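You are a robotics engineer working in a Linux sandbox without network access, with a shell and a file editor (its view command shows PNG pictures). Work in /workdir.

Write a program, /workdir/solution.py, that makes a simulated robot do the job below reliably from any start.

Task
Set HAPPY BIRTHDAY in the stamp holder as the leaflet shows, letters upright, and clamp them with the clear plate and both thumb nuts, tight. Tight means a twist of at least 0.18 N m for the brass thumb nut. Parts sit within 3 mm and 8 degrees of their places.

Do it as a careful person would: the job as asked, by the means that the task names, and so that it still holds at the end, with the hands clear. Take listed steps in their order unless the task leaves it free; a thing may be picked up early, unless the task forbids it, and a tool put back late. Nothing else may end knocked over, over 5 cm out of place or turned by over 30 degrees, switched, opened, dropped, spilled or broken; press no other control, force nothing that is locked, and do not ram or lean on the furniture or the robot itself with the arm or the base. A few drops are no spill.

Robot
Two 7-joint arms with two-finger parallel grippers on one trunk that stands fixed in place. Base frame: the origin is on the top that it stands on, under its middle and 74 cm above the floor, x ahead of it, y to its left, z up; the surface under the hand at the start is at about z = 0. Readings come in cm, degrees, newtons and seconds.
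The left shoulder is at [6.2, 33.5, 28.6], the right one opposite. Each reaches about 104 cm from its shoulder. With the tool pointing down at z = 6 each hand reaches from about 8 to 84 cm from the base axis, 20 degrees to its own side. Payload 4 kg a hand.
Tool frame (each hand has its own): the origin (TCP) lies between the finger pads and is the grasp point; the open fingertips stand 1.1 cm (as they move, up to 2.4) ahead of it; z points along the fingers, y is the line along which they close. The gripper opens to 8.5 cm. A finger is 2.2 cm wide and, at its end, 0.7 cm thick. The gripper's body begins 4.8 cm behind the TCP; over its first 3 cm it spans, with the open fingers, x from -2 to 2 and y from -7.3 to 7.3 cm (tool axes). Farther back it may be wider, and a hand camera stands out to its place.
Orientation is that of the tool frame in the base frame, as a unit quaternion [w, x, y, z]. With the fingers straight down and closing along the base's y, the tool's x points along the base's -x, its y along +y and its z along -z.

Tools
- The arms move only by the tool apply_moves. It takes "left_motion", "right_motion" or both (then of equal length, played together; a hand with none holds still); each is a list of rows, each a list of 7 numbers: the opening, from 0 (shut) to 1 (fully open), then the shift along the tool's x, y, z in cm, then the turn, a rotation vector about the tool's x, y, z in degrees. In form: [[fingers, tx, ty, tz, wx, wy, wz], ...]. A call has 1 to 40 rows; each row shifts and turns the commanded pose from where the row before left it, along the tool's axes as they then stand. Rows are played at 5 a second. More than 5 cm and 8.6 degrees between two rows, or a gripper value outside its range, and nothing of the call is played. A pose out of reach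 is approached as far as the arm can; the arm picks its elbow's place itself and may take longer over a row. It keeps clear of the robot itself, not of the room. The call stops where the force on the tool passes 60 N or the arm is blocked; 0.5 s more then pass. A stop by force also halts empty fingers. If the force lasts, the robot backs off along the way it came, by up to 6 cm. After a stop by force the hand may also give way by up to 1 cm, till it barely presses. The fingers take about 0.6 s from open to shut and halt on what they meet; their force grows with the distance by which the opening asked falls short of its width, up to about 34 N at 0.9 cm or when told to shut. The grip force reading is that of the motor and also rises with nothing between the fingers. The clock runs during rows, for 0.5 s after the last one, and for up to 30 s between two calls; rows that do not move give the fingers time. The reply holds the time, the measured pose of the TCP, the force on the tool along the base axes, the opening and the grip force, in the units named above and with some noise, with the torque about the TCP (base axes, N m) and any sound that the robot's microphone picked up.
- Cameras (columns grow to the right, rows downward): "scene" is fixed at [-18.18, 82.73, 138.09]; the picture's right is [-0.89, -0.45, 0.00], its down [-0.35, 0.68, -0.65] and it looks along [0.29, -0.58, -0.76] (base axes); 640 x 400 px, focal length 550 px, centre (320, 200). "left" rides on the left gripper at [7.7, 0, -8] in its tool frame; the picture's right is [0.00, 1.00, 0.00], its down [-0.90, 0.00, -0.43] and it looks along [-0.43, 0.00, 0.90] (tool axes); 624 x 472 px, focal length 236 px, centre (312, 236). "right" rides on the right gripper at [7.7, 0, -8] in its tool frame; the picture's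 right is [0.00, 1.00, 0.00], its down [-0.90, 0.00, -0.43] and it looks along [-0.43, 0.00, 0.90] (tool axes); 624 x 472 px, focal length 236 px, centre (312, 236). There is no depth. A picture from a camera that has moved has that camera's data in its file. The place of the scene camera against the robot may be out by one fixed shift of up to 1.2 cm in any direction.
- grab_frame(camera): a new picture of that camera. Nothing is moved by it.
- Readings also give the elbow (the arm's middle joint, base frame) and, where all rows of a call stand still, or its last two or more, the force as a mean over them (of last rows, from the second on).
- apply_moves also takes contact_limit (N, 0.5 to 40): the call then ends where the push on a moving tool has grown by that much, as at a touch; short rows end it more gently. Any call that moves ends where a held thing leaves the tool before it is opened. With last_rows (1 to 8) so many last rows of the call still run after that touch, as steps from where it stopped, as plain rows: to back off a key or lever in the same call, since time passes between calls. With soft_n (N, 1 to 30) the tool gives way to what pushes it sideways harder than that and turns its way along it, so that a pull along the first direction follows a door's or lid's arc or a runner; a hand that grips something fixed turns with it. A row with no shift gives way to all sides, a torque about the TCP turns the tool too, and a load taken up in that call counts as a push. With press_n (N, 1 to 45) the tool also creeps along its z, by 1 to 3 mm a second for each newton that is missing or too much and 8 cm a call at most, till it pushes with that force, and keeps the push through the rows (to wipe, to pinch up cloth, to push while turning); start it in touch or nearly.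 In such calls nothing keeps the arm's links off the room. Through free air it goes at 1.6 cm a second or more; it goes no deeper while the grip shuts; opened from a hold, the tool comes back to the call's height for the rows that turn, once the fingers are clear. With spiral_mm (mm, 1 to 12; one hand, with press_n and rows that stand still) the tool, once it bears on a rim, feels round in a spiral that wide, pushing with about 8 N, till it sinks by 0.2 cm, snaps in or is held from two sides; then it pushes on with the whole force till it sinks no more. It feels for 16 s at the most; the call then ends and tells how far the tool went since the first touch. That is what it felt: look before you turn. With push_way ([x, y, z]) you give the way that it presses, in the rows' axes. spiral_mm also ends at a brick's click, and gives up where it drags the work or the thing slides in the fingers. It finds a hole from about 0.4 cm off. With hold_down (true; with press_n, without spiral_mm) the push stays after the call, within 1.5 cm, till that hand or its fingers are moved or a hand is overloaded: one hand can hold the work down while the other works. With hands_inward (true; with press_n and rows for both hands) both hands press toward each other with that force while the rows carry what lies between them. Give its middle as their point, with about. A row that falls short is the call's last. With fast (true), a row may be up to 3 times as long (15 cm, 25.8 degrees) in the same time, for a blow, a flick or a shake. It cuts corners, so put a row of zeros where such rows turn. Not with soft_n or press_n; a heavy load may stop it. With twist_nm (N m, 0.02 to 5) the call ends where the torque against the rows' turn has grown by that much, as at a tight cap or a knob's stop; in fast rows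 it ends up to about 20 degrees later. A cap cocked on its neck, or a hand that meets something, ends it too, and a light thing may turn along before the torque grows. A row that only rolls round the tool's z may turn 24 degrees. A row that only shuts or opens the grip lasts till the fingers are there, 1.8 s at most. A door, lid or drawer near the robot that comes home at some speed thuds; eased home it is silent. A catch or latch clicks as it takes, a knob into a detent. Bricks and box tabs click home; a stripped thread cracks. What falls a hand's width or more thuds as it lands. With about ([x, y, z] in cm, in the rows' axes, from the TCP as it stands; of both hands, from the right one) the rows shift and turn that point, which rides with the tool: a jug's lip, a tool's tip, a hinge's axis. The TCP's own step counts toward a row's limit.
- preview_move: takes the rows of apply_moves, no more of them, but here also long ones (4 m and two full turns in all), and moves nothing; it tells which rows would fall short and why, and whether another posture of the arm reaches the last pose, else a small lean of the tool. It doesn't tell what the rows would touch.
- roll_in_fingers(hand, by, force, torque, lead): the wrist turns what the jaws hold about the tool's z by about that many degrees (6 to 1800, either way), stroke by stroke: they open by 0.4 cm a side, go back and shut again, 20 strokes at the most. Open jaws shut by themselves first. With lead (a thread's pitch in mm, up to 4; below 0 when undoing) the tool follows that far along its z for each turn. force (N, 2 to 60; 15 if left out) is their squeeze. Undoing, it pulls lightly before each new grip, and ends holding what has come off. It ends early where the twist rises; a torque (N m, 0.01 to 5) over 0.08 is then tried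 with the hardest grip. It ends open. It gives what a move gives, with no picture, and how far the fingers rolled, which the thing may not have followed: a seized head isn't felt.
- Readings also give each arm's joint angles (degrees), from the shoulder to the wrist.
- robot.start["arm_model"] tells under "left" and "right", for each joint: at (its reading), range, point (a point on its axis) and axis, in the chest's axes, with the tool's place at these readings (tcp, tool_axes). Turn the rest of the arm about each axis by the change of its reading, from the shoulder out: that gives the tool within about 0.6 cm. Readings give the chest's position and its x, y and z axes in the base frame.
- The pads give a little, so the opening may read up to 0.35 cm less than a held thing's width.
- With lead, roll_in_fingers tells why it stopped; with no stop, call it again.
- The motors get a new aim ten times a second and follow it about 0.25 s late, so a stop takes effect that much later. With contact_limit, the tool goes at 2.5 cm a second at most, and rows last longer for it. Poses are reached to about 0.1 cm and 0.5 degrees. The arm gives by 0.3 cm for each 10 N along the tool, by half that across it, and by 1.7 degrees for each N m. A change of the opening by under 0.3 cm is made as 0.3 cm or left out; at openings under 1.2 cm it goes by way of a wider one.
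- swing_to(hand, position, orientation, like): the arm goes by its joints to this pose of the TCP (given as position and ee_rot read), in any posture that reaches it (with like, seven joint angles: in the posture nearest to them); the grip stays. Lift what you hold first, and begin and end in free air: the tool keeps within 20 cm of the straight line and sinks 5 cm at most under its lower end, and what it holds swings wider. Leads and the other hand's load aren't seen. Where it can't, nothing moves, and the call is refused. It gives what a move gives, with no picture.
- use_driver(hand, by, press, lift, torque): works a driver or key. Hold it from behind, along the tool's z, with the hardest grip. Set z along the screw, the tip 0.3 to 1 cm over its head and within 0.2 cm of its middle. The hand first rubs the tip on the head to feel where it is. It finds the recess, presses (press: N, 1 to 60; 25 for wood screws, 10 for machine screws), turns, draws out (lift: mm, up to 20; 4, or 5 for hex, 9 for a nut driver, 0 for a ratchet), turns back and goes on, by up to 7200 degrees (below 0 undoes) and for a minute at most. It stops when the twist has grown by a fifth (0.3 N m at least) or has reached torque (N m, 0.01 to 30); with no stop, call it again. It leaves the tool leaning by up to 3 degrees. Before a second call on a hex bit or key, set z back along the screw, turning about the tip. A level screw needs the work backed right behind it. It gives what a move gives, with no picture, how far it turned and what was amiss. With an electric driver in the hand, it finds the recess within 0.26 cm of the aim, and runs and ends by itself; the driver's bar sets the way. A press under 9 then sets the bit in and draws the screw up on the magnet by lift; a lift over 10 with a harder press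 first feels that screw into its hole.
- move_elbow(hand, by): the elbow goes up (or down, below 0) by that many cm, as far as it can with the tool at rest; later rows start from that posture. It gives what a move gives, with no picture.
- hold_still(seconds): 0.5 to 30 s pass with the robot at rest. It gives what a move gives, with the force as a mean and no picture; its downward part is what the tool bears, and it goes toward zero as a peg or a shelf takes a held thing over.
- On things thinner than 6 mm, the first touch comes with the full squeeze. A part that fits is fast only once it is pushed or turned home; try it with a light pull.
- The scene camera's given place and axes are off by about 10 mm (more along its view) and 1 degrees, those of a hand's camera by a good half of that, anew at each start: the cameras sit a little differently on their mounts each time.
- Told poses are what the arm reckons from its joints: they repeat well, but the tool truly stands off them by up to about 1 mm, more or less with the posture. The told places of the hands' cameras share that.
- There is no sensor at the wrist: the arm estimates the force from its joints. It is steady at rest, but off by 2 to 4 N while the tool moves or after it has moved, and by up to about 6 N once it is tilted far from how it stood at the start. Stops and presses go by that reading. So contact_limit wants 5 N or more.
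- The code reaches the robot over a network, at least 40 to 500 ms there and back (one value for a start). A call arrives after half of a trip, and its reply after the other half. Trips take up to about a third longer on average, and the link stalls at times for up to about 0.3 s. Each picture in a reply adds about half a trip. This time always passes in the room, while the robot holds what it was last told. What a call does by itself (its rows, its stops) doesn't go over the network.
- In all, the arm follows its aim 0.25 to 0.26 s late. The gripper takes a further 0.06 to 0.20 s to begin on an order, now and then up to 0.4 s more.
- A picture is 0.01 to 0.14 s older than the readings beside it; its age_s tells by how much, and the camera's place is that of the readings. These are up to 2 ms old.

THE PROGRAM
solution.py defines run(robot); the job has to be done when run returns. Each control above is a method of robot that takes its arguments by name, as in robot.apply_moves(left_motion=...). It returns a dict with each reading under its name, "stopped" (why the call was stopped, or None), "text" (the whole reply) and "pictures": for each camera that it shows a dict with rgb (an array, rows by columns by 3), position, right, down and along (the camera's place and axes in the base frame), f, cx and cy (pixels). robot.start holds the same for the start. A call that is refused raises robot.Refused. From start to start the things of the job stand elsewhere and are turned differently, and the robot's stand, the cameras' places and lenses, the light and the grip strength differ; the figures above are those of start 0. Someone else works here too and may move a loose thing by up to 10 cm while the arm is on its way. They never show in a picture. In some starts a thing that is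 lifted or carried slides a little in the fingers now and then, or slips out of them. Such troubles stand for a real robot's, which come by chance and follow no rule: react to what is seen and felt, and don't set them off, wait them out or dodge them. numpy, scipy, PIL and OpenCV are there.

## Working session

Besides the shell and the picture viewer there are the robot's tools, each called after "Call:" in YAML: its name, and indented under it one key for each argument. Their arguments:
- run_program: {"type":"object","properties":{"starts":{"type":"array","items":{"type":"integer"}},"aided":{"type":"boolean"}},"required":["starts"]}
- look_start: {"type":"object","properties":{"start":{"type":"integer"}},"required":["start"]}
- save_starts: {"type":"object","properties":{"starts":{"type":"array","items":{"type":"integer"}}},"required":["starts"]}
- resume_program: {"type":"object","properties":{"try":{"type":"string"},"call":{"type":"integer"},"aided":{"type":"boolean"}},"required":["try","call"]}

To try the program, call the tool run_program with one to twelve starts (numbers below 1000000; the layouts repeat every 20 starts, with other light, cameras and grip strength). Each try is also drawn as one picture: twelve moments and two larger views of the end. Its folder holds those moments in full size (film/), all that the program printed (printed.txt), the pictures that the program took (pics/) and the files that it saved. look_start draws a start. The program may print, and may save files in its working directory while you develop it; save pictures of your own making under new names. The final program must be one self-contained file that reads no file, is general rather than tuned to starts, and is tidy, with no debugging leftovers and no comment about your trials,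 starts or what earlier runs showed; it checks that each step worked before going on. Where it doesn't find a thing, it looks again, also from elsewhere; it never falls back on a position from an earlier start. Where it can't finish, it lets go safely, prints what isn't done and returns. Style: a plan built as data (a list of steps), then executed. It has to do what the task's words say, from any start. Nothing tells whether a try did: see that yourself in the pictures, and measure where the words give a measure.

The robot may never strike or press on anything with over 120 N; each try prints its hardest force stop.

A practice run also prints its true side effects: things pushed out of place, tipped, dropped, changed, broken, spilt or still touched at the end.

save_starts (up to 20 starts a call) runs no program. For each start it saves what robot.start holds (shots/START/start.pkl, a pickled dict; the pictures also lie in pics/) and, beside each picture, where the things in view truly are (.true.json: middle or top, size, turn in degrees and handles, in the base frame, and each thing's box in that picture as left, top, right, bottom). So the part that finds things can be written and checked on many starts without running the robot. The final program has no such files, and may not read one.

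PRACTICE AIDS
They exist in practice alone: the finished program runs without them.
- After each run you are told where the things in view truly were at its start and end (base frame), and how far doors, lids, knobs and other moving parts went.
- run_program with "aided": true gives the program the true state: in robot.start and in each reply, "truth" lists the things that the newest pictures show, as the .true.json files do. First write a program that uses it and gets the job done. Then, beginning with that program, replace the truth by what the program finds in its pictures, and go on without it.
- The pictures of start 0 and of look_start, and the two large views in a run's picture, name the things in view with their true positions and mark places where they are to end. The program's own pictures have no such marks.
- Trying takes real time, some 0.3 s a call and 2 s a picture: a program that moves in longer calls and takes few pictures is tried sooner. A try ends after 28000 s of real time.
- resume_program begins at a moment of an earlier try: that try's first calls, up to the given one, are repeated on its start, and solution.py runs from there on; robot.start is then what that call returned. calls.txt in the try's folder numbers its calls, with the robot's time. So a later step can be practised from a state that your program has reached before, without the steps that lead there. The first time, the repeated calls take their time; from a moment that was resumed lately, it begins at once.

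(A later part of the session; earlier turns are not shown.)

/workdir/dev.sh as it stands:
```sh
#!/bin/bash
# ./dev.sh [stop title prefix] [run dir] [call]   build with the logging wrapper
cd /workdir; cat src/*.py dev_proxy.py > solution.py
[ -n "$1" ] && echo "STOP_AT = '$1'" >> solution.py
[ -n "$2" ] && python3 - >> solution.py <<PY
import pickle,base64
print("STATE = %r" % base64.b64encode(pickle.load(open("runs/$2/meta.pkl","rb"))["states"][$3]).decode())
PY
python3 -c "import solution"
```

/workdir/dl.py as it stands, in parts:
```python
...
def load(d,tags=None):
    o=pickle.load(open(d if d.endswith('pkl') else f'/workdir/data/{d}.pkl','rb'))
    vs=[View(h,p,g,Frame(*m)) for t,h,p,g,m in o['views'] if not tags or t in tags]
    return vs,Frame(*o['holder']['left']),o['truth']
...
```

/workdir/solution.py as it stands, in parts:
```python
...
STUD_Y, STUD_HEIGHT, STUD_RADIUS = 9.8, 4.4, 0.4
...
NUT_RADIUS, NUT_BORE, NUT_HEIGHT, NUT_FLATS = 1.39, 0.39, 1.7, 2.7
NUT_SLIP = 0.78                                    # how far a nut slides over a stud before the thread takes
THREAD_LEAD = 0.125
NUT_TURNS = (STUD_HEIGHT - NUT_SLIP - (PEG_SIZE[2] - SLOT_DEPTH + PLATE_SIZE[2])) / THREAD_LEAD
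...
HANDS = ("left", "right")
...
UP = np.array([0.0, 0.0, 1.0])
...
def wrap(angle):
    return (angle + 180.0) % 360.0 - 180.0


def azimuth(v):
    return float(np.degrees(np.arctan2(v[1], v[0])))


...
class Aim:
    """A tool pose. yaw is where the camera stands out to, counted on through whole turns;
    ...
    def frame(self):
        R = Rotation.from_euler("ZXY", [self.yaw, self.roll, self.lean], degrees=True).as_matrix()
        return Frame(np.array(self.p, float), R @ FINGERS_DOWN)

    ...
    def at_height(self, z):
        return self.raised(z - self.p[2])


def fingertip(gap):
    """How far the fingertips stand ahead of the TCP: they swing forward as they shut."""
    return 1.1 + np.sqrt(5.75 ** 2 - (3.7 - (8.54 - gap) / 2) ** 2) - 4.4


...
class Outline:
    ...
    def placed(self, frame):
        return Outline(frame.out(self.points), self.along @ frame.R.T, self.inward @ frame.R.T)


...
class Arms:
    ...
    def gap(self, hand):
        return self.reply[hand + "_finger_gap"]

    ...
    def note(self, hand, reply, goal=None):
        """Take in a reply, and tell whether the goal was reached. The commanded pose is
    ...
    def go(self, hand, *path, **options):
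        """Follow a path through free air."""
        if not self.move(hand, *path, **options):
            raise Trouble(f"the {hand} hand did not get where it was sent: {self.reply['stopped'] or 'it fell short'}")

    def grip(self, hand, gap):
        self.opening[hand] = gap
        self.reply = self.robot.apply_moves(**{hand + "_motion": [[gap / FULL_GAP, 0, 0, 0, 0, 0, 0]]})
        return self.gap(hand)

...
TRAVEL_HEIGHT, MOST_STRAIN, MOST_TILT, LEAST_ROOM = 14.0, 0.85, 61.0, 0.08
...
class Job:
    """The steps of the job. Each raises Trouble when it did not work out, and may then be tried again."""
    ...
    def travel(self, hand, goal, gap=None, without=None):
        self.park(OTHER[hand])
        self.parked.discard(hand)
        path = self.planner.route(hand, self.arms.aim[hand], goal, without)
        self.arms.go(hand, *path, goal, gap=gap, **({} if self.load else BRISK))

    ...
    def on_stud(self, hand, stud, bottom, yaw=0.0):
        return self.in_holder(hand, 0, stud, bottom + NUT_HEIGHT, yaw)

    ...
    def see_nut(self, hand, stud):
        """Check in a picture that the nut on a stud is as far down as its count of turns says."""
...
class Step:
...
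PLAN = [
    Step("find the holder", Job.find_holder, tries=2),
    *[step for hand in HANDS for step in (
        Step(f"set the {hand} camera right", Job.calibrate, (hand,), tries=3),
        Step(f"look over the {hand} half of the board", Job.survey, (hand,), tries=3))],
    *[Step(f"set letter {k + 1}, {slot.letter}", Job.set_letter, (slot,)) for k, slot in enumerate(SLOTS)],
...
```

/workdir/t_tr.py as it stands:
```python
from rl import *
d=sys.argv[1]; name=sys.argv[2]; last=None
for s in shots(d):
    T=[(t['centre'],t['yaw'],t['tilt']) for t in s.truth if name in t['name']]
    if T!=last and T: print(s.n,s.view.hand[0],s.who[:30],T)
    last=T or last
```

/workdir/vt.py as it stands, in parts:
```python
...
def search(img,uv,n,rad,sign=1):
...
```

Call:
run_program:
  starts: [2002,2008,2010,2012,2013,2014,2015,2016,2019,2007]
  aided: true

```text
start 2002: the program ran to its end; ended at 915 s after 411 calls; force stops 0; side effects: none; picture: runs/016_start2002/film.png
truly, at the start (base frame, cm): letter h peg middle [38.2, 20.1, 3.5], turned 157.0 degrees; letter a peg middle [40.8, -23.7, 3.5], turned 170.0 degrees; letter p peg middle [27.5, 20.0, 3.7], turned -90.0 degrees; letter p peg middle [30.4, -35.9, 3.5], turned -72.0 degrees; letter y peg middle [30.3, 38.6, 3.5], turned 10.0 degrees; letter b peg middle [29.8, -15.4, 3.5], turned 94.0 degrees; letter i peg middle [47.4, 28.7, 3.5], turned 163.0 degrees; letter r peg middle [45.2, -14.3, 3.5], turned -21.0 degrees; letter t peg middle [32.9, -0.4, 3.5], turned -70.0 degrees; letter h peg middle [46.6, -25.9, 3.5], turned 42.0 degrees; letter d peg middle [42.5, 26.2, 3.5], turned -115.0 degrees; letter a peg middle [31.3, 19.9, 3.5], turned -144.0 degrees; letter y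 peg middle [32.8, -4.0, 3.5], turned 69.0 degrees; clamp plate middle [38.5, 3.0, 4.0], turned -90.0 degrees; brass thumb nut middle [45.3, 15.4, 2.4], turned -151.0 degrees; brass thumb nut middle [44.5, -7.4, 2.4], turned 162.0 degrees
truly, at the end (base frame, cm): letter h peg middle [28.8, 7.0, 3.6], turned -90.0 degrees; letter a peg middle [28.9, 5.1, 3.6], turned -90.0 degrees; letter p peg middle [28.9, 3.0, 3.6], turned -90.0 degrees; letter p peg middle [28.9, 1.1, 3.6], turned -90.0 degrees; letter y peg middle [28.9, -0.9, 3.6], turned -90.0 degrees; letter b peg middle [25.1, 10.1, 3.6], turned -90.0 degrees; letter i peg middle [25.1, 8.1, 3.6], turned 90.0 degrees; letter r peg middle [25.1, 6.1, 3.6], turned -90.0 degrees; letter t peg middle [25.1, 4.1, 3.6], turned -90.0 degrees; letter h peg middle [25.1, 2.1, 3.6], turned -90.0 degrees; letter d peg middle [25.1, 0.0, 3.6], turned -89.0 degrees; letter a peg middle [25.2, -1.9, 3.6], turned -90.0 degrees; letter y peg middle [25.2, -3.9, 3.6], turned -90.0 degrees; clamp plate middle [26.9, 3.1, 7.2], turned -90.0 degrees; brass thumb nut middle [27.0, -6.7, 7.0], turned -82.0 degrees; brass thumb nut middle [26.9, 12.9, 6.9], turned 80.0 degrees
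twist left 0.06@-82 0.08@-82 0.07@-82 0.03@-81 0.04@-81 0.29@-81 0.27@-82
twist left 0.43@84 0.53@84 0.52@83 0.53@82 0.58@81 0.50@81 0.65@80
done, t=915 cpu=23

start 2008: the program ran to its end; ended at 923 s after 418 calls; force stops 0; side effects: none; picture: runs/016_start2008/film.png
truly, at the start (base frame, cm): letter h peg middle [38.6, 24.4, 3.5], turned 81.0 degrees; letter a peg middle [26.6, -33.3, 3.5], turned -79.0 degrees; letter p peg middle [34.5, 20.4, 3.5], turned -138.0 degrees; letter p peg middle [33.2, -24.9, 3.5], turned -95.0 degrees; letter y peg middle [32.7, 27.1, 3.5], turned 36.0 degrees; letter b peg middle [28.0, -10.7, 3.5], turned 160.0 degrees; letter i peg middle [31.7, 36.6, 3.5], turned 94.0 degrees; letter r peg middle [41.4, 4.3, 3.5], turned 82.0 degrees; letter t peg middle [39.2, 17.2, 3.5], turned -54.0 degrees; letter h peg middle [35.2, -28.5, 3.5], turned -81.0 degrees; letter d peg middle [37.8, 37.3, 3.5], turned 107.0 degrees; letter a peg middle [29.5, 20.0, 3.7], turned -90.0 degrees; letter y peg middle [40.3, -14.8, 3.5], turned 3.0 degrees; clamp plate middle [33.5, 3.0, 4.0], turned -90.0 degrees; brass thumb nut middle [41.9, 9.6, 2.4], turned 135.0 degrees; brass thumb nut middle [36.5, -16.0, 2.4], turned -90.0 degrees
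truly, at the end (base frame, cm): letter h peg middle [20.1, 2.1, 3.6], turned -90.0 degrees; letter a peg middle [20.1, -2.0, 3.6], turned -90.0 degrees; letter p peg middle [23.9, 3.0, 3.6], turned -90.0 degrees; letter p peg middle [23.8, 1.0, 3.6], turned -90.0 degrees; letter y peg middle [23.8, -0.9, 3.6], turned -90.0 degrees; letter b peg middle [20.0, 10.0, 3.6], turned -90.0 degrees; letter i peg middle [20.0, 8.0, 3.6], turned -90.0 degrees; letter r peg middle [20.0, 6.1, 3.6], turned -90.0 degrees; letter t peg middle [20.0, 4.0, 3.6], turned -90.0 degrees; letter h peg middle [23.8, 7.0, 3.6], turned -90.0 degrees; letter d peg middle [20.1, 0.0, 3.6], turned -90.0 degrees; letter a peg middle [23.9, 5.0, 3.6], turned -90.0 degrees; letter y peg middle [20.0, -4.0, 3.6], turned -90.0 degrees; clamp plate middle [21.9, 3.1, 7.2], turned -90.0 degrees; brass thumb nut middle [22.0, 12.8, 6.9], turned 81.0 degrees; brass thumb nut middle [21.9, -6.8, 7.0], turned -31.0 degrees
[201] set letter 12, A: the right hand did not get where it was sent: stopped in row 11 (right hand): the held thing left the tool; the commanded pose is now the measured one
[292] run the right nut down to just over the plate: the nut is no longer where it was seen
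twist left 0.20@-20 0.33@-21 0.43@-23 0.25@-25 0.24@-27 0.11@-29 0.35@-31
twist right -0.16@81 -0.04@81 -0.06@81 -0.12@81 -0.21@81 -0.10@81 -0.23@81
done, t=923 cpu=22

start 2010: the program ran to its end; ended at 945 s after 427 calls; force stops 0; side effects: none; picture: runs/016_start2010/film.png
truly, at the start (base frame, cm): letter h peg middle [45.9, 15.3, 3.5], turned -160.0 degrees; letter a peg middle [45.6, -20.5, 3.5], turned 67.0 degrees; letter p peg middle [31.4, 18.1, 3.5], turned 84.0 degrees; letter p peg middle [37.9, -31.0, 3.5], turned 154.0 degrees; letter y peg middle [47.8, 19.2, 3.5], turned -171.0 degrees; letter b peg middle [27.5, -14.0, 3.7], turned -177.0 degrees; letter i peg middle [48.5, 30.2, 3.5], turned 45.0 degrees; letter r peg middle [41.5, -17.6, 3.5], turned 177.0 degrees; letter t peg middle [38.0, 17.9, 3.5], turned 159.0 degrees; letter h peg middle [25.7, -30.8, 3.5], turned 55.0 degrees; letter d peg middle [38.1, 29.7, 3.5], turned 134.0 degrees; letter a peg middle [45.7, -8.3, 3.5], turned -63.0 degrees; letter y peg middle [38.5, -13.6, 3.5], turned 156.0 degrees; clamp plate middle [38.5, 3.0, 4.0], turned -90.0 degrees; brass thumb nut middle [46.8, -0.6, 2.4], turned -119.0 degrees; brass thumb nut middle [45.6, 5.6, 2.4], turned -31.0 degrees
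truly, at the end (base frame, cm): letter h peg middle [28.9, 7.0, 3.6], turned -90.0 degrees; letter a peg middle [25.0, -2.0, 3.6], turned -90.0 degrees; letter p peg middle [28.8, 1.0, 3.6], turned -90.0 degrees; letter p peg middle [28.8, 2.9, 3.6], turned -90.0 degrees; letter y peg middle [25.1, -4.0, 3.6], turned -91.0 degrees; letter b peg middle [25.1, 10.0, 3.6], turned -91.0 degrees; letter i peg middle [25.1, 8.0, 3.6], turned 90.0 degrees; letter r peg middle [25.1, 6.0, 3.6], turned -91.0 degrees; letter t peg middle [25.1, 4.0, 3.6], turned -90.0 degrees; letter h peg middle [25.0, 2.0, 3.6], turned -90.0 degrees; letter d peg middle [25.0, 0.0, 3.6], turned -90.0 degrees; letter a peg middle [28.9, 5.0, 3.6], turned -90.0 degrees; letter y peg middle [28.8, -1.0, 3.6], turned -91.0 degrees; clamp plate middle [26.9, 3.0, 7.2], turned -90.0 degrees; brass thumb nut middle [26.9, -6.8, 6.9], turned -76.0 degrees; brass thumb nut middle [27.0, 12.8, 6.9], turned -119.0 degrees
twist left 0.15@-67 0.21@-68 0.11@-70 0.16@-72 0.17@-73 0.09@-75 0.18@-76
twist left -0.06@-119 0.06@-119 -0.01@-119 0.02@-119 -0.08@-119 -0.14@-119 -0.25@-119
done, t=945 cpu=23

start 2012: the program ran to its end; ended at 1046 s after 401 calls; force stops 0; side effects: none; picture: runs/016_start2012/film.png
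truly, at the start (base frame, cm): letter h peg middle [50.8, 18.0, 3.5], turned 69.0 degrees; letter a peg middle [47.1, -36.0, 3.5], turned -101.0 degrees; letter p peg middle [40.8, 11.4, 3.5], turned -169.0 degrees; letter p peg middle [52.8, -5.9, 3.5], turned 121.0 degrees; letter y peg middle [44.1, 33.1, 3.5], turned 41.0 degrees; letter b peg middle [42.8, -23.1, 3.5], turned 110.0 degrees; letter i peg middle [45.4, 20.2, 3.5], turned 91.0 degrees; letter r peg middle [49.4, -2.6, 3.5], turned 3.0 degrees; letter t peg middle [38.2, -2.2, 3.5], turned -160.0 degrees; letter h peg middle [44.4, -28.6, 3.5], turned 172.0 degrees; letter d peg middle [31.2, 36.3, 3.5], turned -96.0 degrees; letter a peg middle [49.2, 14.6, 3.5], turned -28.0 degrees; letter y peg middle [48.7, -12.6, 3.5], turned 65.0 degrees; clamp plate middle [43.5, -2.0, 4.0], turned -90.0 degrees; brass thumb nut middle [49.8, 6.9, 2.4], turned -171.0 degrees; brass thumb nut middle [49.7, -21.6, 2.4], turned -63.0 degrees
truly, at the end (base frame, cm): letter h peg middle [34.0, 2.0, 3.6], turned -90.0 degrees; letter a peg middle [34.0, 0.0, 3.6], turned -90.0 degrees; letter p peg middle [34.0, -4.0, 3.6], turned -90.0 degrees; letter p peg middle [34.0, -2.0, 3.6], turned -90.0 degrees; letter y peg middle [34.0, -6.0, 3.6], turned -90.0 degrees; letter b peg middle [30.2, 5.1, 3.6], turned -90.0 degrees; letter i peg middle [30.2, 3.0, 3.6], turned 90.0 degrees; letter r peg middle [30.1, 1.1, 3.6], turned -90.0 degrees; letter t peg middle [30.2, -1.0, 3.6], turned -90.0 degrees; letter h peg middle [30.2, -3.0, 3.6], turned -90.0 degrees; letter d peg middle [30.2, -5.0, 3.6], turned -89.0 degrees; letter a peg middle [30.2, -7.0, 3.6], turned -90.0 degrees; letter y peg middle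 [30.2, -9.0, 3.6], turned -90.0 degrees; clamp plate middle [32.1, -2.0, 7.2], turned -90.0 degrees; brass thumb nut middle [32.0, 7.8, 6.9], turned 107.0 degrees; brass thumb nut middle [32.1, -11.8, 6.9], turned -24.0 degrees
twist right 0.06@-14 0.24@-15 0.28@-17 0.24@-18 0.28@-20 0.25@-22 0.24@-24
twist left 0.01@106 0.05@106 -0.06@106 -0.07@106 -0.05@106 -0.06@106 -0.12@107
done, t=1046 cpu=20

start 2013: the program ran to its end; ended at 1078 s after 426 calls; force stops 0; side effects: none; picture: runs/016_start2013/film.png
truly, at the start (base frame, cm): letter h peg middle [33.7, 18.2, 3.5], turned 18.0 degrees; letter a peg middle [24.2, -32.0, 3.5], turned -170.0 degrees; letter p peg middle [22.5, 20.0, 3.7], turned -90.0 degrees; letter p peg middle [34.1, -27.6, 3.5], turned 64.0 degrees; letter y peg middle [30.0, 42.7, 3.5], turned 15.0 degrees; letter b peg middle [41.6, -2.5, 3.5], turned -123.0 degrees; letter i peg middle [22.2, 37.2, 3.5], turned 170.0 degrees; letter r peg middle [41.9, -12.1, 3.5], turned 174.0 degrees; letter t peg middle [26.0, 18.5, 3.5], turned 2.0 degrees; letter h peg middle [37.8, -23.3, 3.5], turned -121.0 degrees; letter d peg middle [35.5, 39.9, 3.5], turned -154.0 degrees; letter a peg middle [39.7, 24.8, 3.5], turned 110.0 degrees; letter y peg middle [22.5, -14.0, 3.7], turned -90.0 degrees; clamp plate middle [33.5, 3.0, 4.0], turned -90.0 degrees; brass thumb nut middle [41.7, 9.0, 2.4], turned -115.0 degrees; brass thumb nut middle [40.4, 2.5, 2.4], turned 172.0 degrees
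truly, at the end (base frame, cm): letter h peg middle [23.9, 7.1, 3.6], turned -90.0 degrees; letter a peg middle [20.1, -1.9, 3.6], turned -90.0 degrees; letter p peg middle [23.9, 1.1, 3.6], turned -90.0 degrees; letter p peg middle [23.9, 3.1, 3.6], turned -90.0 degrees; letter d peg middle [20.0, 0.0, 3.6], turned -90.0 degrees; letter a peg middle [23.9, 5.0, 3.6], turned -90.0 degrees; letter y peg middle [23.8, -0.9, 3.6], turned -90.0 degrees; clamp plate middle [21.9, 3.0, 7.2], turned -90.0 degrees; brass thumb nut middle [21.9, -6.7, 7.0], turned -43.0 degrees; brass thumb nut middle [22.0, 12.9, 6.9], turned 83.0 degrees; letter n peg middle [22.5, -27.8, 3.7], turned -90.0 degrees; letter k peg middle [29.5, -18.6, 3.7], turned -90.0 degrees; letter e peg middle [22.5, 29.2, 3.7], turned -90.0 degrees; letter stamp leaflet middle [57.0, 7.7, 13.3], turned -91.0 degrees; stamp setting board middle [28.0, 3.0, 1.4], turned -90.0 degrees; stamp holder middle [22.0, 3.1, 4.6], turned -90.0 degrees
twist left -0.22@-42 -0.01@-42 -0.34@-41 -0.33@-41 -0.09@-40 -0.03@-41 0.08@-42
twist right 0.21@83 0.37@83 0.35@83 0.29@83 0.21@83 0.18@83 0.18@83
done, t=1078 cpu=23

start 2014: the program ran to its end; ended at 931 s after 399 calls; force stops 0; side effects: none; picture: runs/016_start2014/film.png
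truly, at the start (base frame, cm): letter h peg middle [45.1, 15.1, 3.5], turned -154.0 degrees; letter a peg middle [41.9, -27.7, 3.5], turned 171.0 degrees; letter p peg middle [32.7, 13.3, 3.5], turned -178.0 degrees; letter p peg middle [41.9, -31.9, 3.5], turned 48.0 degrees; letter y peg middle [31.3, 42.6, 3.5], turned -9.0 degrees; letter b peg middle [30.0, -10.3, 3.5], turned -83.0 degrees; letter i peg middle [31.7, 32.8, 3.5], turned 37.0 degrees; letter r peg middle [43.2, -12.6, 3.5], turned 3.0 degrees; letter t peg middle [46.0, 19.2, 3.5], turned 69.0 degrees; letter h peg middle [30.2, -33.4, 3.5], turned 176.0 degrees; letter d peg middle [46.0, 26.1, 3.5], turned 24.0 degrees; letter a peg middle [31.3, 21.8, 3.5], turned 47.0 degrees; letter y peg middle [44.1, -6.1, 3.5], turned 17.0 degrees; clamp plate middle [38.5, 3.0, 4.0], turned -90.0 degrees; brass thumb nut middle [46.9, 7.2, 2.4], turned -91.0 degrees; brass thumb nut middle [30.8, -16.5, 2.4], turned 17.0 degrees
truly, at the end (base frame, cm): letter h peg middle [28.9, 7.0, 3.6], turned -91.0 degrees; letter a peg middle [28.9, 4.9, 3.6], turned -91.0 degrees; letter p peg middle [28.9, 3.0, 3.6], turned -91.0 degrees; letter p peg middle [28.9, 1.0, 3.6], turned -90.0 degrees; letter y peg middle [25.1, -4.0, 3.6], turned -91.0 degrees; letter b peg middle [25.1, 10.0, 3.6], turned -91.0 degrees; letter i peg middle [25.1, 8.0, 3.6], turned -90.0 degrees; letter r peg middle [25.1, 6.0, 3.6], turned -91.0 degrees; letter t peg middle [25.1, 4.0, 3.6], turned -91.0 degrees; letter h peg middle [25.1, 2.0, 3.6], turned -90.0 degrees; letter d peg middle [25.1, 0.0, 3.6], turned -91.0 degrees; letter a peg middle [25.0, -2.0, 3.6], turned -90.0 degrees; letter y peg middle [28.9, -1.1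, 3.6], turned -91.0 degrees; clamp plate middle [26.9, 3.0, 7.2], turned -91.0 degrees; brass thumb nut middle [27.1, 12.8, 6.9], turned -176.0 degrees; brass thumb nut middle [26.9, -6.8, 6.9], turned 80.0 degrees
[248] start the left nut: the nut is no longer where it was seen
twist left -0.21@82 -0.18@82 -0.14@82 0.00@81 -0.09@81 -0.02@81 -0.04@81
twist left 0.17@-175 0.05@-176 0.01@-176 -0.10@-176 -0.09@-176 -0.12@-176 -0.11@-176
done, t=931 cpu=21

start 2015: the program ran to its end; ended at 847 s after 395 calls; force stops 0; side effects: none; picture: runs/016_start2015/film.png
truly, at the start (base frame, cm): letter h peg middle [37.0, 12.2, 3.5], turned -155.0 degrees; letter a peg middle [36.6, -42.3, 3.5], turned 78.0 degrees; letter p peg middle [27.6, -20.9, 3.5], turned 150.0 degrees; letter p peg middle [42.2, -40.0, 3.5], turned -87.0 degrees; letter y peg middle [38.6, 15.8, 3.5], turned -169.0 degrees; letter b peg middle [44.1, -13.0, 3.5], turned 87.0 degrees; letter i peg middle [43.7, 27.0, 3.5], turned -64.0 degrees; letter r peg middle [37.4, -21.7, 3.5], turned 125.0 degrees; letter t peg middle [27.5, 14.6, 3.7], turned -90.0 degrees; letter h peg middle [38.8, -38.5, 3.5], turned -66.0 degrees; letter d peg middle [28.2, 32.3, 3.5], turned 173.0 degrees; letter a peg middle [31.8, 11.5, 3.5], turned 92.0 degrees; letter y peg middle [37.5, -25.9, 3.5], turned 67.0 degrees; clamp plate middle [38.5, -7.0, 4.0], turned -90.0 degrees; brass thumb nut middle [45.5, -6.2, 2.4], turned -66.0 degrees; brass thumb nut middle [44.1, -26.1, 2.4], turned -126.0 degrees
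truly, at the end (base frame, cm): letter h peg middle [28.8, -3.1, 3.6], turned -90.0 degrees; letter a peg middle [28.9, -5.1, 3.6], turned -90.0 degrees; letter p peg middle [28.9, -9.1, 3.6], turned -90.0 degrees; letter p peg middle [28.9, -7.1, 3.6], turned -90.0 degrees; letter b peg middle [25.1, 0.0, 3.6], turned -90.0 degrees; letter i peg middle [25.1, -2.0, 3.6], turned -90.0 degrees; letter r peg middle [25.1, -4.1, 3.6], turned -90.0 degrees; letter t peg middle [25.1, -6.0, 3.6], turned -90.0 degrees; letter h peg middle [25.1, -8.1, 3.6], turned -90.0 degrees; letter d peg middle [25.1, -10.1, 3.6], turned -90.0 degrees; letter a peg middle [25.1, -12.1, 3.6], turned -90.0 degrees; letter y peg middle [28.9, -11.1, 3.6], turned -90.0 degrees; clamp plate middle [26.9, -7.0, 7.2], turned -90.0 degrees; brass thumb nut middle [27.0, 2.8, 6.9], turned -161.0 degrees; brass thumb nut middle [27.0, -16.8, 7.0], turned -61.0 degrees; letter n peg middle [27.5, -37.8, 3.7], turned -90.0 degrees
twist right 0.15@-49 0.33@-51 0.24@-53 0.10@-55 0.16@-56 0.17@-59 0.07@-61
twist right 0.15@-161 0.28@-161 0.22@-161 0.20@-161 0.05@-161 0.05@-162 -0.07@-162
done, t=846 cpu=20

start 2016: the program ran to its end; ended at 892 s after 416 calls; force stops 0; side effects: none; picture: runs/016_start2016/film.png
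truly, at the start (base frame, cm): letter h peg middle [51.1, -1.1, 3.5], turned -165.0 degrees; letter a peg middle [48.6, -22.5, 3.5], turned 17.0 degrees; letter p peg middle [49.1, 12.2, 3.5], turned 97.0 degrees; letter p peg middle [52.7, -21.3, 3.5], turned 76.0 degrees; letter y peg middle [35.8, 36.2, 3.5], turned 35.0 degrees; letter b peg middle [32.5, -18.6, 3.7], turned -90.0 degrees; letter i peg middle [42.4, 26.0, 3.5], turned 5.0 degrees; letter r peg middle [43.6, -14.1, 3.5], turned -5.0 degrees; letter t peg middle [38.2, -2.8, 3.5], turned 22.0 degrees; letter h peg middle [32.2, -34.5, 3.5], turned -180.0 degrees; letter d peg middle [40.6, 37.4, 3.5], turned -16.0 degrees; letter a peg middle [35.1, 24.6, 3.5], turned 126.0 degrees; letter y peg middle [51.5, -6.6, 3.5], turned 160.0 degrees; clamp plate middle [43.5, 3.0, 4.0], turned -90.0 degrees; brass thumb nut middle [49.3, 19.3, 2.4], turned 89.0 degrees; brass thumb nut middle [49.2, -14.0, 2.4], turned 81.0 degrees
truly, at the end (base frame, cm): letter h peg middle [33.9, 6.9, 3.6], turned -91.0 degrees; letter a peg middle [30.1, -1.9, 3.6], turned -91.0 degrees; letter p peg middle [33.9, 1.0, 3.6], turned -90.0 degrees; letter p peg middle [34.0, 3.0, 3.6], turned -91.0 degrees; letter y peg middle [33.9, -1.0, 3.6], turned -91.0 degrees; letter b peg middle [30.2, 10.0, 3.6], turned -91.0 degrees; letter i peg middle [30.2, 8.0, 3.6], turned -91.0 degrees; letter r peg middle [30.1, 6.0, 3.6], turned -91.0 degrees; letter t peg middle [30.2, 4.0, 3.6], turned -91.0 degrees; letter h peg middle [30.1, 2.0, 3.6], turned -91.0 degrees; letter d peg middle [30.0, 0.1, 3.6], turned -91.0 degrees; letter a peg middle [34.0, 4.9, 3.6], turned -92.0 degrees; letter y peg middle [30.0,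 -4.0, 3.6], turned -91.0 degrees; clamp plate middle [32.0, 3.0, 7.2], turned -92.0 degrees; brass thumb nut middle [31.8, -6.8, 6.9], turned 123.0 degrees; brass thumb nut middle [32.2, 12.8, 6.9], turned -9.0 degrees
twist right 0.15@135 0.23@134 0.30@132 0.24@129 0.14@128 0.08@126 0.20@124
twist left -0.10@-7 -0.20@-6 0.14@-6 0.34@-6 0.51@-7 0.46@-8 0.41@-9
done, t=892 cpu=23

start 2019: the program ran to its end; ended at 1031 s after 490 calls; force stops 0; side effects: none; picture: runs/016_start2019/film.png
truly, at the start (base frame, cm): letter h peg middle [51.2, -3.9, 3.5], turned -38.0 degrees; letter a peg middle [36.0, -45.1, 3.5], turned 57.0 degrees; letter p peg middle [43.0, 2.2, 3.5], turned -124.0 degrees; letter p peg middle [44.7, -50.3, 3.5], turned -100.0 degrees; letter y peg middle [44.9, 12.9, 3.5], turned -5.0 degrees; letter b peg middle [38.9, -25.6, 3.5], turned -47.0 degrees; letter i peg middle [49.0, 21.6, 3.5], turned 57.0 degrees; letter r peg middle [50.4, 3.5, 3.5], turned 28.0 degrees; letter t peg middle [50.5, -9.2, 3.5], turned 57.0 degrees; letter h peg middle [31.3, -46.3, 3.5], turned 129.0 degrees; letter d peg middle [38.2, 23.3, 3.5], turned -41.0 degrees; letter a peg middle [51.5, 7.0, 3.5], turned -58.0 degrees; letter y peg middle [47.6, -27.4, 3.5], turned -172.0 degrees; clamp plate middle [43.5, -12.0, 4.0], turned -90.0 degrees; brass thumb nut middle [46.5, 7.0, 2.4], turned -90.0 degrees; brass thumb nut middle [45.7, -33.8, 2.4], turned 96.0 degrees
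truly, at the end (base frame, cm): letter h peg middle [33.8, -7.9, 3.6], turned -91.0 degrees; letter a peg middle [33.9, -9.9, 3.6], turned -90.0 degrees; letter p peg middle [33.9, -12.0, 3.6], turned -90.0 degrees; letter p peg middle [33.8, -14.0, 3.6], turned -90.0 degrees; letter b peg middle [30.1, -4.9, 3.6], turned -90.0 degrees; letter i peg middle [30.0, -6.9, 3.6], turned -90.0 degrees; letter r peg middle [30.1, -8.9, 3.6], turned -90.0 degrees; letter t peg middle [30.1, -10.9, 3.6], turned -90.0 degrees; letter h peg middle [30.0, -12.9, 3.6], turned -90.0 degrees; letter d peg middle [30.0, -14.9, 3.6], turned -90.0 degrees; letter a peg middle [30.1, -16.9, 3.6], turned -90.0 degrees; letter y peg middle [30.0, -19.0, 3.6], turned -90.0 degrees; clamp plate middle [31.9, -11.9, 7.2], turned -90.0 degrees; brass thumb nut middle [32.0, -2.1, 6.9], turned -178.0 degrees; brass thumb nut middle [32.0, -21.7, 7.0], turned 162.0 degrees; letter n peg middle [32.5, -42.8, 3.7], turned -90.0 degrees
[236] lay the plate over the studs: the plate is no longer where it was seen
[240] lay the plate over the studs: the plate is no longer where it was seen
[259] lay the plate over the studs: the plate is no longer where it was seen
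[278] lay the plate over the studs: the plate is no longer where it was seen
[297] lay the plate over the studs: the plate is no longer where it was seen
twist right -0.06@169 0.09@168 0.03@167 0.00@165 -0.04@164 -0.05@163 -0.02@162
twist right 0.01@-175 0.26@-176 0.28@-176 0.20@-177 0.20@-177 0.20@-178 0.21@-178
done, t=1030 cpu=27

start 2007: the program ran to its end; ended at 933 s after 451 calls; force stops 0; side effects: none; picture: runs/016_start2007/film.png
truly, at the start (base frame, cm): letter h peg middle [40.9, 17.2, 3.5], turned -80.0 degrees; letter a peg middle [26.7, -26.2, 3.5], turned -173.0 degrees; letter p peg middle [33.3, 13.2, 3.5], turned -26.0 degrees; letter p peg middle [25.4, -38.4, 3.5], turned 30.0 degrees; letter y peg middle [40.1, 25.9, 3.5], turned -95.0 degrees; letter b peg middle [26.1, -22.5, 3.5], turned -117.0 degrees; letter i peg middle [22.7, 35.9, 3.5], turned -96.0 degrees; letter r peg middle [24.5, -16.2, 3.5], turned -32.0 degrees; letter t peg middle [27.7, 11.6, 3.5], turned 48.0 degrees; letter h peg middle [43.6, -25.4, 3.5], turned -170.0 degrees; letter d peg middle [26.1, 37.3, 3.5], turned -91.0 degrees; letter a peg middle [28.0, -9.7, 3.5], turned -12.0 degrees; letter y peg middle [32.8, -19.4, 3.5], turned 19.0 degrees; clamp plate middle [33.5, -2.0, 4.0], turned -90.0 degrees; brass thumb nut middle [41.8, 0.6, 2.4], turned 125.0 degrees; brass thumb nut middle [39.7, -11.9, 2.4], turned 34.0 degrees
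truly, at the end (base frame, cm): letter h peg middle [23.8, 2.1, 3.6], turned -90.0 degrees; letter a peg middle [20.0, -6.9, 3.6], turned -90.0 degrees; letter p peg middle [23.8, -1.9, 3.6], turned -90.0 degrees; letter p peg middle [23.8, -3.9, 3.6], turned -90.0 degrees; letter y peg middle [23.9, -6.0, 3.6], turned -90.0 degrees; letter b peg middle [20.1, 5.1, 3.6], turned -90.0 degrees; letter i peg middle [20.1, 3.1, 3.6], turned 90.0 degrees; letter r peg middle [20.1, 1.1, 3.6], turned -90.0 degrees; letter t peg middle [20.1, -0.9, 3.6], turned -90.0 degrees; letter h peg middle [20.0, -3.0, 3.6], turned -90.0 degrees; letter d peg middle [20.1, -5.0, 3.6], turned -90.0 degrees; letter a peg middle [23.8, 0.1, 3.6], turned -90.0 degrees; letter y peg middle [20.1, -9.0, 3.6], turned -90.0 degrees; clamp plate middle [21.9, -1.9, 7.2], turned -90.0 degrees; brass thumb nut middle [21.9, 7.8, 6.9], turned 14.0 degrees; brass thumb nut middle [21.9, -11.8, 7.0], turned 113.0 degrees
twist left 0.03@118 0.15@117 0.18@116 0.12@115 0.06@114 -0.02@114 0.02@113
twist right 0.18@17 0.43@16 0.37@15 0.44@15 0.48@14 0.28@14 0.40@14
done, t=933 cpu=24
```

```bash
cd /workdir; cat > t_tw.py <<'E'
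import pickle,re,sys,glob,os
for d in sorted(glob.glob('runs/%s*'%sys.argv[1])):
    M={m['n']:m for m in pickle.load(open(d+'/meta.pkl','rb'))['meta']}
    L=open(d+'/log.txt').read().split('== ')
    out=[]
    for b in L:
        t=b.split(' try')[0]
        if not ('tighten' in t or 'again' in t or 'onto the plate' in t): continue
        pics=[int(l.split()[0]) for l in b.split('\n') if ' PIC ' in l]
        rolls=[(re.search(r'rolled: (\S+) \| strokes: (\d+)',l).groups(),l) for l in b.split('\n') if 'roll_in' in l]
        if len(pics)<2 or not rolls: continue
        y=float(re.search(r'-> \[\S+, (\S+),',rolls[0][1]).group(1))
        def yaw(n):
            T=[t for t in M[n]['truth'] if 'nut' in t['name']]
            return min(T,key=lambda t:abs(t['centre'][1]-y))['yaw']
        tot=sum(float(r[0][0]) for r in rolls); dy=yaw(pics[0])-yaw(pics[-1]); dy+=360*round((tot-dy)/360)
        out.append('%s%s:%d(%s/%s)->%d'%('L' if 'left' in t else 'R',M[pics[0]]['hand'][0],tot,rolls[-1][0][0][:-2],rolls[-1][0][1],dy))
    print(os.path.basename(d),*out)
E
python3 t_tw.py 015; python3 t_tw.py 016; grep -h "roll_in" runs/016*/log.txt | sed 's/.*strokes: [0-9]* *//; s/ J .*//' | sort | uniq -c
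```

```text
015_start0 Lr:1164(164/3)->1199 Rr:132(132/3)->174 Lr:22(22/2)->1 Rr:2(2/2)->11
015_start1 Lr:1164(164/3)->1202 Rl:132(132/3)->176 Lr:22(22/2)->1 Rl:2(2/2)->6
015_start11 Lr:1164(164/3)->1195 Rl:133(133/3)->174 Lr:60(60/2)->1 Rl:1(1/2)->7
015_start13
015_start18 Ll:1164(164/3)->1200 Rl:139(139/3)->176 Ll:21(21/2)->1 Rl:18(18/2)->3
015_start4 Lr:1228(28/2)->1244 Rl:107(107/3)->113 Lr:147(147/3)->1 Rl:22(22/2)->4
015_start5 Ll:1141(141/3)->1172 Rl:127(127/4)->188 Ll:77(77/2)->1 Rl:41(41/2)->15
015_start6 Ll:1202(2/2)->1204 Rl:182(22/2)->184 Ll:21(21/2)->1 Rl:59(59/2)->10
016_start2002 Ll:1164(164/3)->1196 Rl:132(132/3)->180 Ll:1(1/2)->1 Rl:2(2/2)->3
016_start2007 Lr:1170(170/3)->1196 Rl:160(160/3)->176 Lr:1(1/2)->0 Rl:21(21/2)->4
016_start2008 Lr:1164(164/3)->1179 Rl:86(86/4)->167 Lr:21(21/2)->0 Rl:21(21/2)->18
016_start2010 Ll:1164(164/3)->1194 Rl:168(59/2)->206 Ll:11(11/2)->1 Rl:60(60/2)->6
016_start2012 Ll:1164(164/3)->1196 Rr:160(160/3)->185 Ll:11(11/2)->1 Rr:60(60/2)->12
016_start2013 Lr:1164(164/3)->1198 Rl:132(132/3)->176 Lr:18(18/2)->0 Rl:2(2/2)->6
016_start2014 Ll:1202(2/2)->1206 Rl:186(186/3)->193 Ll:22(22/2)->0 Rl:21(21/2)->6
016_start2015 Lr:1170(170/3)->1207 Rr:221(21/2)->181 Lr:29(29/2)->1 Rr:22(22/2)->5
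016_start2016 Ll:1202(2/2)->1203 Rr:132(132/3)->177 Ll:1(1/2)->0 Rr:17(17/2)->31
016_start2019 Lr:1164(164/3)->1189 Rr:109(109/3)->166 Lr:30(30/2)->1 Rr:12(12/2)->12
      1 J 10 26 -43 131 33 34 66
      1 J 10 26 -44 131 34 34 65
      1 J 10 27 -43 131 33 34 66
      1 J 10 27 -44 131 34 34 64
      3 J 10 27 -44 131 34 34 65
      1 J 10 28 -44 131 35 34 63
      1 J 11 26 -42 131 33 33 66
      1 J 11 26 -42 131 34 33 65
      1 J 11 26 -43 131 33 34 66
      2 J 11 26 -43 131 34 33 65
      1 J 11 27 -42 131 33 33 65
      1 J 11 27 -42 131 33 33 66
      3 J 11 27 -42 131 34 33 65
      1 J 11 27 -43 131 34 33 65
      1 J 11 27 -43 131 34 34 65
      2 J 11 27 -43 131 35 33 64
      1 J 12 26 -42 131 34 33 65
      2 J 12 27 -41 131 34 32 65
      1 J 12 27 -41 131 34 33 65
      1 J 12 27 -42 131 34 33 64
      3 J 12 27 -42 131 34 33 65
      1 J 12 27 -42 132 35 32 64
      1 J 14 33 -41 118 33 40 67
      1 J 14 33 -41 119 34 40 67
      1 J 14 33 -42 118 34 41 67
      1 J 14 33 -42 119 34 40 68
      1 J 14 33 -43 118 35 41 66
      1 J 14 34 -42 119 34 40 67
      1 J 15 33 -40 119 34 40 67
      3 J 15 33 -41 119 34 40 67
      1 J 16 20 -9 134 7 26 0
      1 J 26 19 -14 136 10 26 -3
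      1 J 29 25 -13 124 10 32 -4
      1 J 29 34 -30 111 25 42 39
      1 J 34 28 -14 118 11 36 -4
      1 J 34 42 -43 102 36 51 69
      6 J 35 42 -42 102 36 50 68
      9 J 35 42 -42 102 36 50 69
      1 J 35 42 -42 102 36 51 68
      1 J 35 42 -42 102 36 51 69
      3 J 35 42 -43 102 36 51 68
      5 J 35 42 -43 102 36 51 69
      1 J 36 42 -42 102 36 50 69
      1 J 38 36 -32 109 27 43 39
      1 J 39 20 21 134 -16 28 -81
      1 J 39 40 -43 106 36 48 67
      1 J 39 41 -44 106 37 48 66
      1 J 39 41 -44 106 37 48 67
      2 J 40 20 21 134 -15 28 -82
      1 J 40 20 21 134 -15 29 -82
      1 J 40 20 21 134 -16 28 -81
      2 J 40 20 21 134 -16 28 -82
      1 J 40 20 22 134 -15 29 -82
      1 J 40 40 -42 106 35 48 68
      1 J 40 40 -42 106 36 48 67
      1 J 40 40 -43 106 36 48 66
      3 J 40 40 -43 106 36 48 67
      1 J 40 40 -43 106 36 48 68
      1 J 40 40 -43 106 37 48 66
      1 J 40 40 -43 106 37 48 67
      1 J 40 40 -44 106 37 48 66
      1 J 40 40 -44 106 37 49 67
      1 J 40 41 -43 106 37 48 66
      1 J 40 41 -44 106 37 48 66
      1 J 41 20 22 134 -15 28 -82
      1 J 42 39 -39 106 32 47 70
      1 J 43 23 6 126 -5 31 -57
      1 J 43 38 -38 106 32 47 71
      1 J 44 44 -42 96 36 53 70
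      1 J 44 45 -42 96 36 54 70
      1 J 44 45 -42 97 36 53 69
      2 J 44 45 -42 97 36 53 70
      1 J 45 44 -41 96 34 53 71
      1 J 45 44 -41 97 35 53 71
      1 J 45 44 -42 97 36 53 69
      1 J 45 44 -42 97 36 53 70
      1 J 46 20 3 132 -3 28 -58
      1 J 46 20 4 132 -3 28 -59
      1 J 46 38 -33 105 28 46 37
      1 J 47 26 5 120 -4 34 -58
      1 J 48 20 4 132 -3 28 -60
      1 J 50 18 16 137 -11 26 -86
      1 J 50 18 16 137 -11 27 -86
      1 J 50 18 16 137 -12 26 -85
      1 J 50 18 16 137 -12 26 -86
      1 J 50 18 16 137 -12 27 -86
      1 J 50 18 17 137 -12 26 -85
      1 J 50 42 -33 95 28 50 40
      2 J 51 18 16 137 -11 26 -87
      1 J 51 18 17 137 -11 26 -87
      1 J 51 24 17 125 -14 32 -85
      1 J 51 42 -33 95 28 51 39
      1 J 52 24 17 125 -13 32 -86
      1 J 52 24 18 125 -13 32 -86
      1 J 52 24 18 125 -13 33 -85
      1 J 52 24 18 125 -13 33 -86
      1 J 53 24 18 124 -13 33 -86
      1 J 53 24 18 125 -14 33 -85
      1 J 53 24 18 125 -14 33 -86
      1 J 53 35 -13 103 12 43 -16
      1 J 53 35 -14 103 11 43 -16
      1 J 53 36 -13 103 11 43 -16
      1 J 54 19 21 137 -15 26 -82
      1 J 55 24 20 125 -15 33 -84
      1 J 57 27 16 119 -12 36 -87
      2 J 57 27 16 119 -12 36 -88
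      1 J 57 27 16 119 -13 36 -87
      1 J 57 27 17 119 -13 36 -87
      1 J 58 27 16 119 -12 36 -88
      1 J 58 27 17 119 -13 36 -87
      1 J 58 27 18 119 -13 36 -86
      1 J 58 34 -15 107 12 41 -18
      1 J 58 34 -15 107 13 41 -18
      1 J 6 30 -43 124 34 38 66
      1 J 60 27 21 119 -16 37 -84
      1 J 60 31 15 112 -13 39 -87
      1 J 61 30 16 112 -12 39 -87
      2 J 61 30 16 112 -13 39 -87
      1 J 61 30 16 113 -13 38 -87
      1 J 61 30 16 113 -13 39 -87
      1 J 61 31 16 113 -12 38 -87
      1 J 61 38 -14 98 12 46 -16
      1 J 62 30 16 113 -13 38 -87
      1 J 63 30 19 112 -15 40 -84
      1 J 68 31 25 113 -20 41 -81
      1 J 69 31 13 110 -11 40 -89
      1 J 69 31 14 110 -11 40 -88
      2 J 69 32 14 111 -11 39 -88
      1 J 69 32 14 111 -12 39 -88
      1 J 7 30 -41 124 32 37 68
      1 J 7 30 -41 124 33 37 67
      1 J 7 30 -42 124 34 37 66
      1 J 70 31 14 110 -11 40 -88
      1 J 70 31 15 110 -12 40 -88
      1 J 70 31 15 111 -13 39 -87
      1 J 70 32 15 110 -12 40 -88
      1 J 74 31 20 110 -16 41 -84
      3 J 77 33 12 106 -10 42 -91
      1 J 77 33 13 106 -10 43 -91
      1 J 77 33 13 106 -11 42 -90
      2 J 77 34 12 106 -10 42 -91
      1 J 77 34 13 106 -10 42 -90
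      1 J 78 33 14 106 -11 42 -90
      1 J 78 38 11 96 -10 47 -91
      1 J 78 38 11 96 -10 47 -92
      1 J 78 38 11 96 -9 47 -92
      1 J 78 38 11 96 -9 48 -92
      3 J 78 38 12 96 -10 47 -91
      2 J 78 38 12 96 -10 47 -92
      1 J 78 38 12 96 -10 48 -90
      1 J 78 38 12 96 -9 48 -92
      1 J 78 38 12 97 -10 46 -91
      3 J 79 38 12 96 -10 47 -91
      1 J 79 38 12 96 -10 47 -92
      1 J 79 38 13 96 -11 47 -90
      1 J 79 38 13 96 -11 47 -91
      1 J 8 29 -40 124 32 37 68
      1 J 8 29 -40 125 32 36 68
      1 J 8 30 -39 125 33 36 67
      2 J 8 30 -40 124 32 37 68
      1 J 8 30 -40 124 33 36 67
      1 J 8 30 -40 125 33 36 66
      1 J 80 33 17 106 -13 42 -88
      1 J 80 38 14 96 -11 47 -90
      1 J 80 38 14 96 -12 47 -89
      1 | stopped: it turns too hard, or the strokes slip, at about 0.23 N m
     40 | stopped: the twist at the wrist rose to the torque asked for
```

```bash
cd /workdir && for r in 013_start3 013_start7 013_start17; do grep "roll_in" runs/$r/log.txt | sed 's/screw<[a-z_<]*//; s/ J .*//; s/ y[-0-9].*fingers/ /' | cut -c1-190; python3 t_tr.py $r nut | tail -1 | cut -c1-150; python3 t_tr.py $r plate | tail -1 | cut -c1-150; done; grep "^== " runs/016_start2015/log.txt | tail -10
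```

```text
278 t565.1 roll_in_fingers  by=1800 lead=1.25 torque=0.08 -> [22.07, 17.88, 9.52]  rolled: 810.0 | strokes: 5
291 t662.0 roll_in_fingers  by=1800 lead=1.25 torque=0.08 -> [22.1, 17.87, 9.07]  rolled: 980.0 | strokes: 6
304 t757.4 roll_in_fingers  by=1800 lead=1.25 torque=0.08 -> [22.12, 17.89, 8.84]  rolled: 980.0 | strokes: 6
317 t817.5 roll_in_fingers  by=1800 lead=1.25 torque=0.08 -> [22.11, 17.8, 8.34]  rolled: 402.0 | strokes: 4 | stopped: the twist at the wrist rose to the torque asked for
483 r look<look<put_down<recover [([33.9, 7.7, 2.4], -22.0, 0), ([22.1, 17.8, 6.6], 50.0, 0)]
483 r look<look<put_down<recover [([23.2, 8.3, 8.0], -84.0, 10)]
308 t532.1 roll_in_fingers  by=1800 lead=1.25 torque=0.08 -> [22.07, 7.79, 9.17]  rolled: 950.0 | strokes: 6
318 t614.3 roll_in_fingers  by=1800 lead=1.25 torque=0.08 -> [22.04, 7.8, 8.98]  rolled: 950.0 | strokes: 6
328 t703.8 roll_in_fingers  by=1800 lead=1.25 torque=0.08 -> [22.11, 7.84, 8.61]  rolled: 950.0 | strokes: 6
340 t754.4 roll_in_fingers  by=1800 lead=1.25 torque=0.08 -> [22.09, 7.85, 8.39]  rolled: 327.0 | strokes: 4 | stopped: the twist at the wrist rose to the torque asked for
505 l look<look<put_down<recover [([33.0, -2.2, 2.4], 65.0, 0)]
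505 l look<look<put_down<recover [([22.2, -1.7, 8.2], -92.0, 11)]
267 t483.3 roll_in_fingers  by=1800 lead=1.25 torque=0.08 -> [32.08, 2.89, 9.44]  rolled: 940.0 | strokes: 6
277 t557.0 roll_in_fingers  by=1800 lead=1.25 torque=0.08 -> [32.08, 2.81, 9.15]  rolled: 760.0 | strokes: 5
287 t630.4 roll_in_fingers  by=1800 lead=1.25 torque=0.08 -> [32.05, 2.85, 8.85]  rolled: 760.0 | strokes: 5
297 t709.4 roll_in_fingers  by=1800 lead=1.25 torque=0.08 -> [31.95, 2.87, 8.4]  rolled: 707.0 | strokes: 6 | stopped: the twist at the wrist rose to the torque asked for
469 r look<look<put_down<recover [([47.9, -21.0, 2.4], 83.0, 0), ([32.0, 2.8, 6.6], -62.0, 0)]
465 r look<bring<put_down<recover [([33.0, -6.6, 8.0], -85.0, 11)]
== lay the plate over the studs try 0 after call 234 cpu 16
== start the left nut try 0 after call 249 cpu 17
== run the right nut down to just over the plate try 0 after call 278 cpu 18
== run the left nut down onto the plate try 0 after call 314 cpu 19
== tighten the right nut try 0 after call 331 cpu 19
== tighten the left nut try 0 after call 340 cpu 20
== try the right nut again try 0 after call 347 cpu 20
== measure try 0 after call 354 cpu 20
== measure try 0 after call 374 cpu 20
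== take the hands clear try 0 after call 394 cpu 20
```

```bash
cd /workdir && cat > dev_twist.py <<'E'

def nut_yaw(self, hand, y):
    T = [t for t in self.arms.robot.grab_frame(camera=hand)['truth'] if 'nut' in t['name']]
    return min(T, key=lambda t: abs(t['centre'][1] - y))['yaw'] if T else 0
def probe(self, stud, steps, step, free=False):
    arms, place = self.arms, self.bench.placed[stud].frame.p
    hand = min(HANDS, key=lambda hand: abs(np.linalg.norm(place - arms.shoulder[hand]) - 45))
    over = Aim(place, azimuth(place - arms.shoulder[hand]) + 60).at_height(TRAVEL_HEIGHT - 1)
    self.travel(hand, over, gap=2 * NUT_RADIUS + 1.4)
    self.see_nut(hand, stud)
    y0 = nut_yaw(self, hand, place[1])
    nut = self.on_stud(hand, stud, STUD_HEIGHT - NUT_SLIP - THREAD_LEAD * NUT_TURNS)
    aim = replace(over, p=nut.p + (fingertip(2 * NUT_RADIUS) - 1.25) * UP)
    arms.go(hand, aim.at_height(over.p[2]), aim, stride=0.8, contact_limit=9)
    g = 0.5 if free else 0.0
    if not free: arms.grip(hand, 0.0)
    out = []
    for k in range(steps + 1):
        r = arms.robot.apply_moves(**{hand + "_motion": [[g, 0, 0, 0.125 * step / 720 * (k > 0), 0, 0, step / 2 * (k > 0)]] * 2})
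        d = wrap(y0 - nut_yaw(self, hand, place[1]))
        out.append('%.2f@%d(%.2f)' % (r[hand + '_moment'][2], d, r[hand + '_finger_gap']))
    self.turns[stud] += d / 360
    print('L' if stud > 0 else 'R', hand, *out, 'total %d' % (360 * self.turns[stud]))
    arms.note(hand, r); arms.grip(hand, 4.2)
    arms.go(hand, arms.aim[hand].at_height(over.p[2]), stride=1.5)
k0 = next(k for k, s in enumerate(PLAN) if s.title.startswith('run the left'))
PLAN[k0:] = [Step("l", Job.turn_nut, (STUD_Y, NUT_TURNS - 0.1), 1), Step("r", Job.turn_nut, (-STUD_Y, NUT_TURNS - 0.1), 1),
             Step("free", probe, (-STUD_Y, 4, 10, True), 1)] + [Step("probe", probe, (s, 5, 10), 1) for k in range(4) for s in (-STUD_Y, STUD_Y)]
E
./dev.sh "" 016_start2015 314; cat dev_twist.py >> solution.py; python3 -c "import solution"
```

```text
(no output)
```

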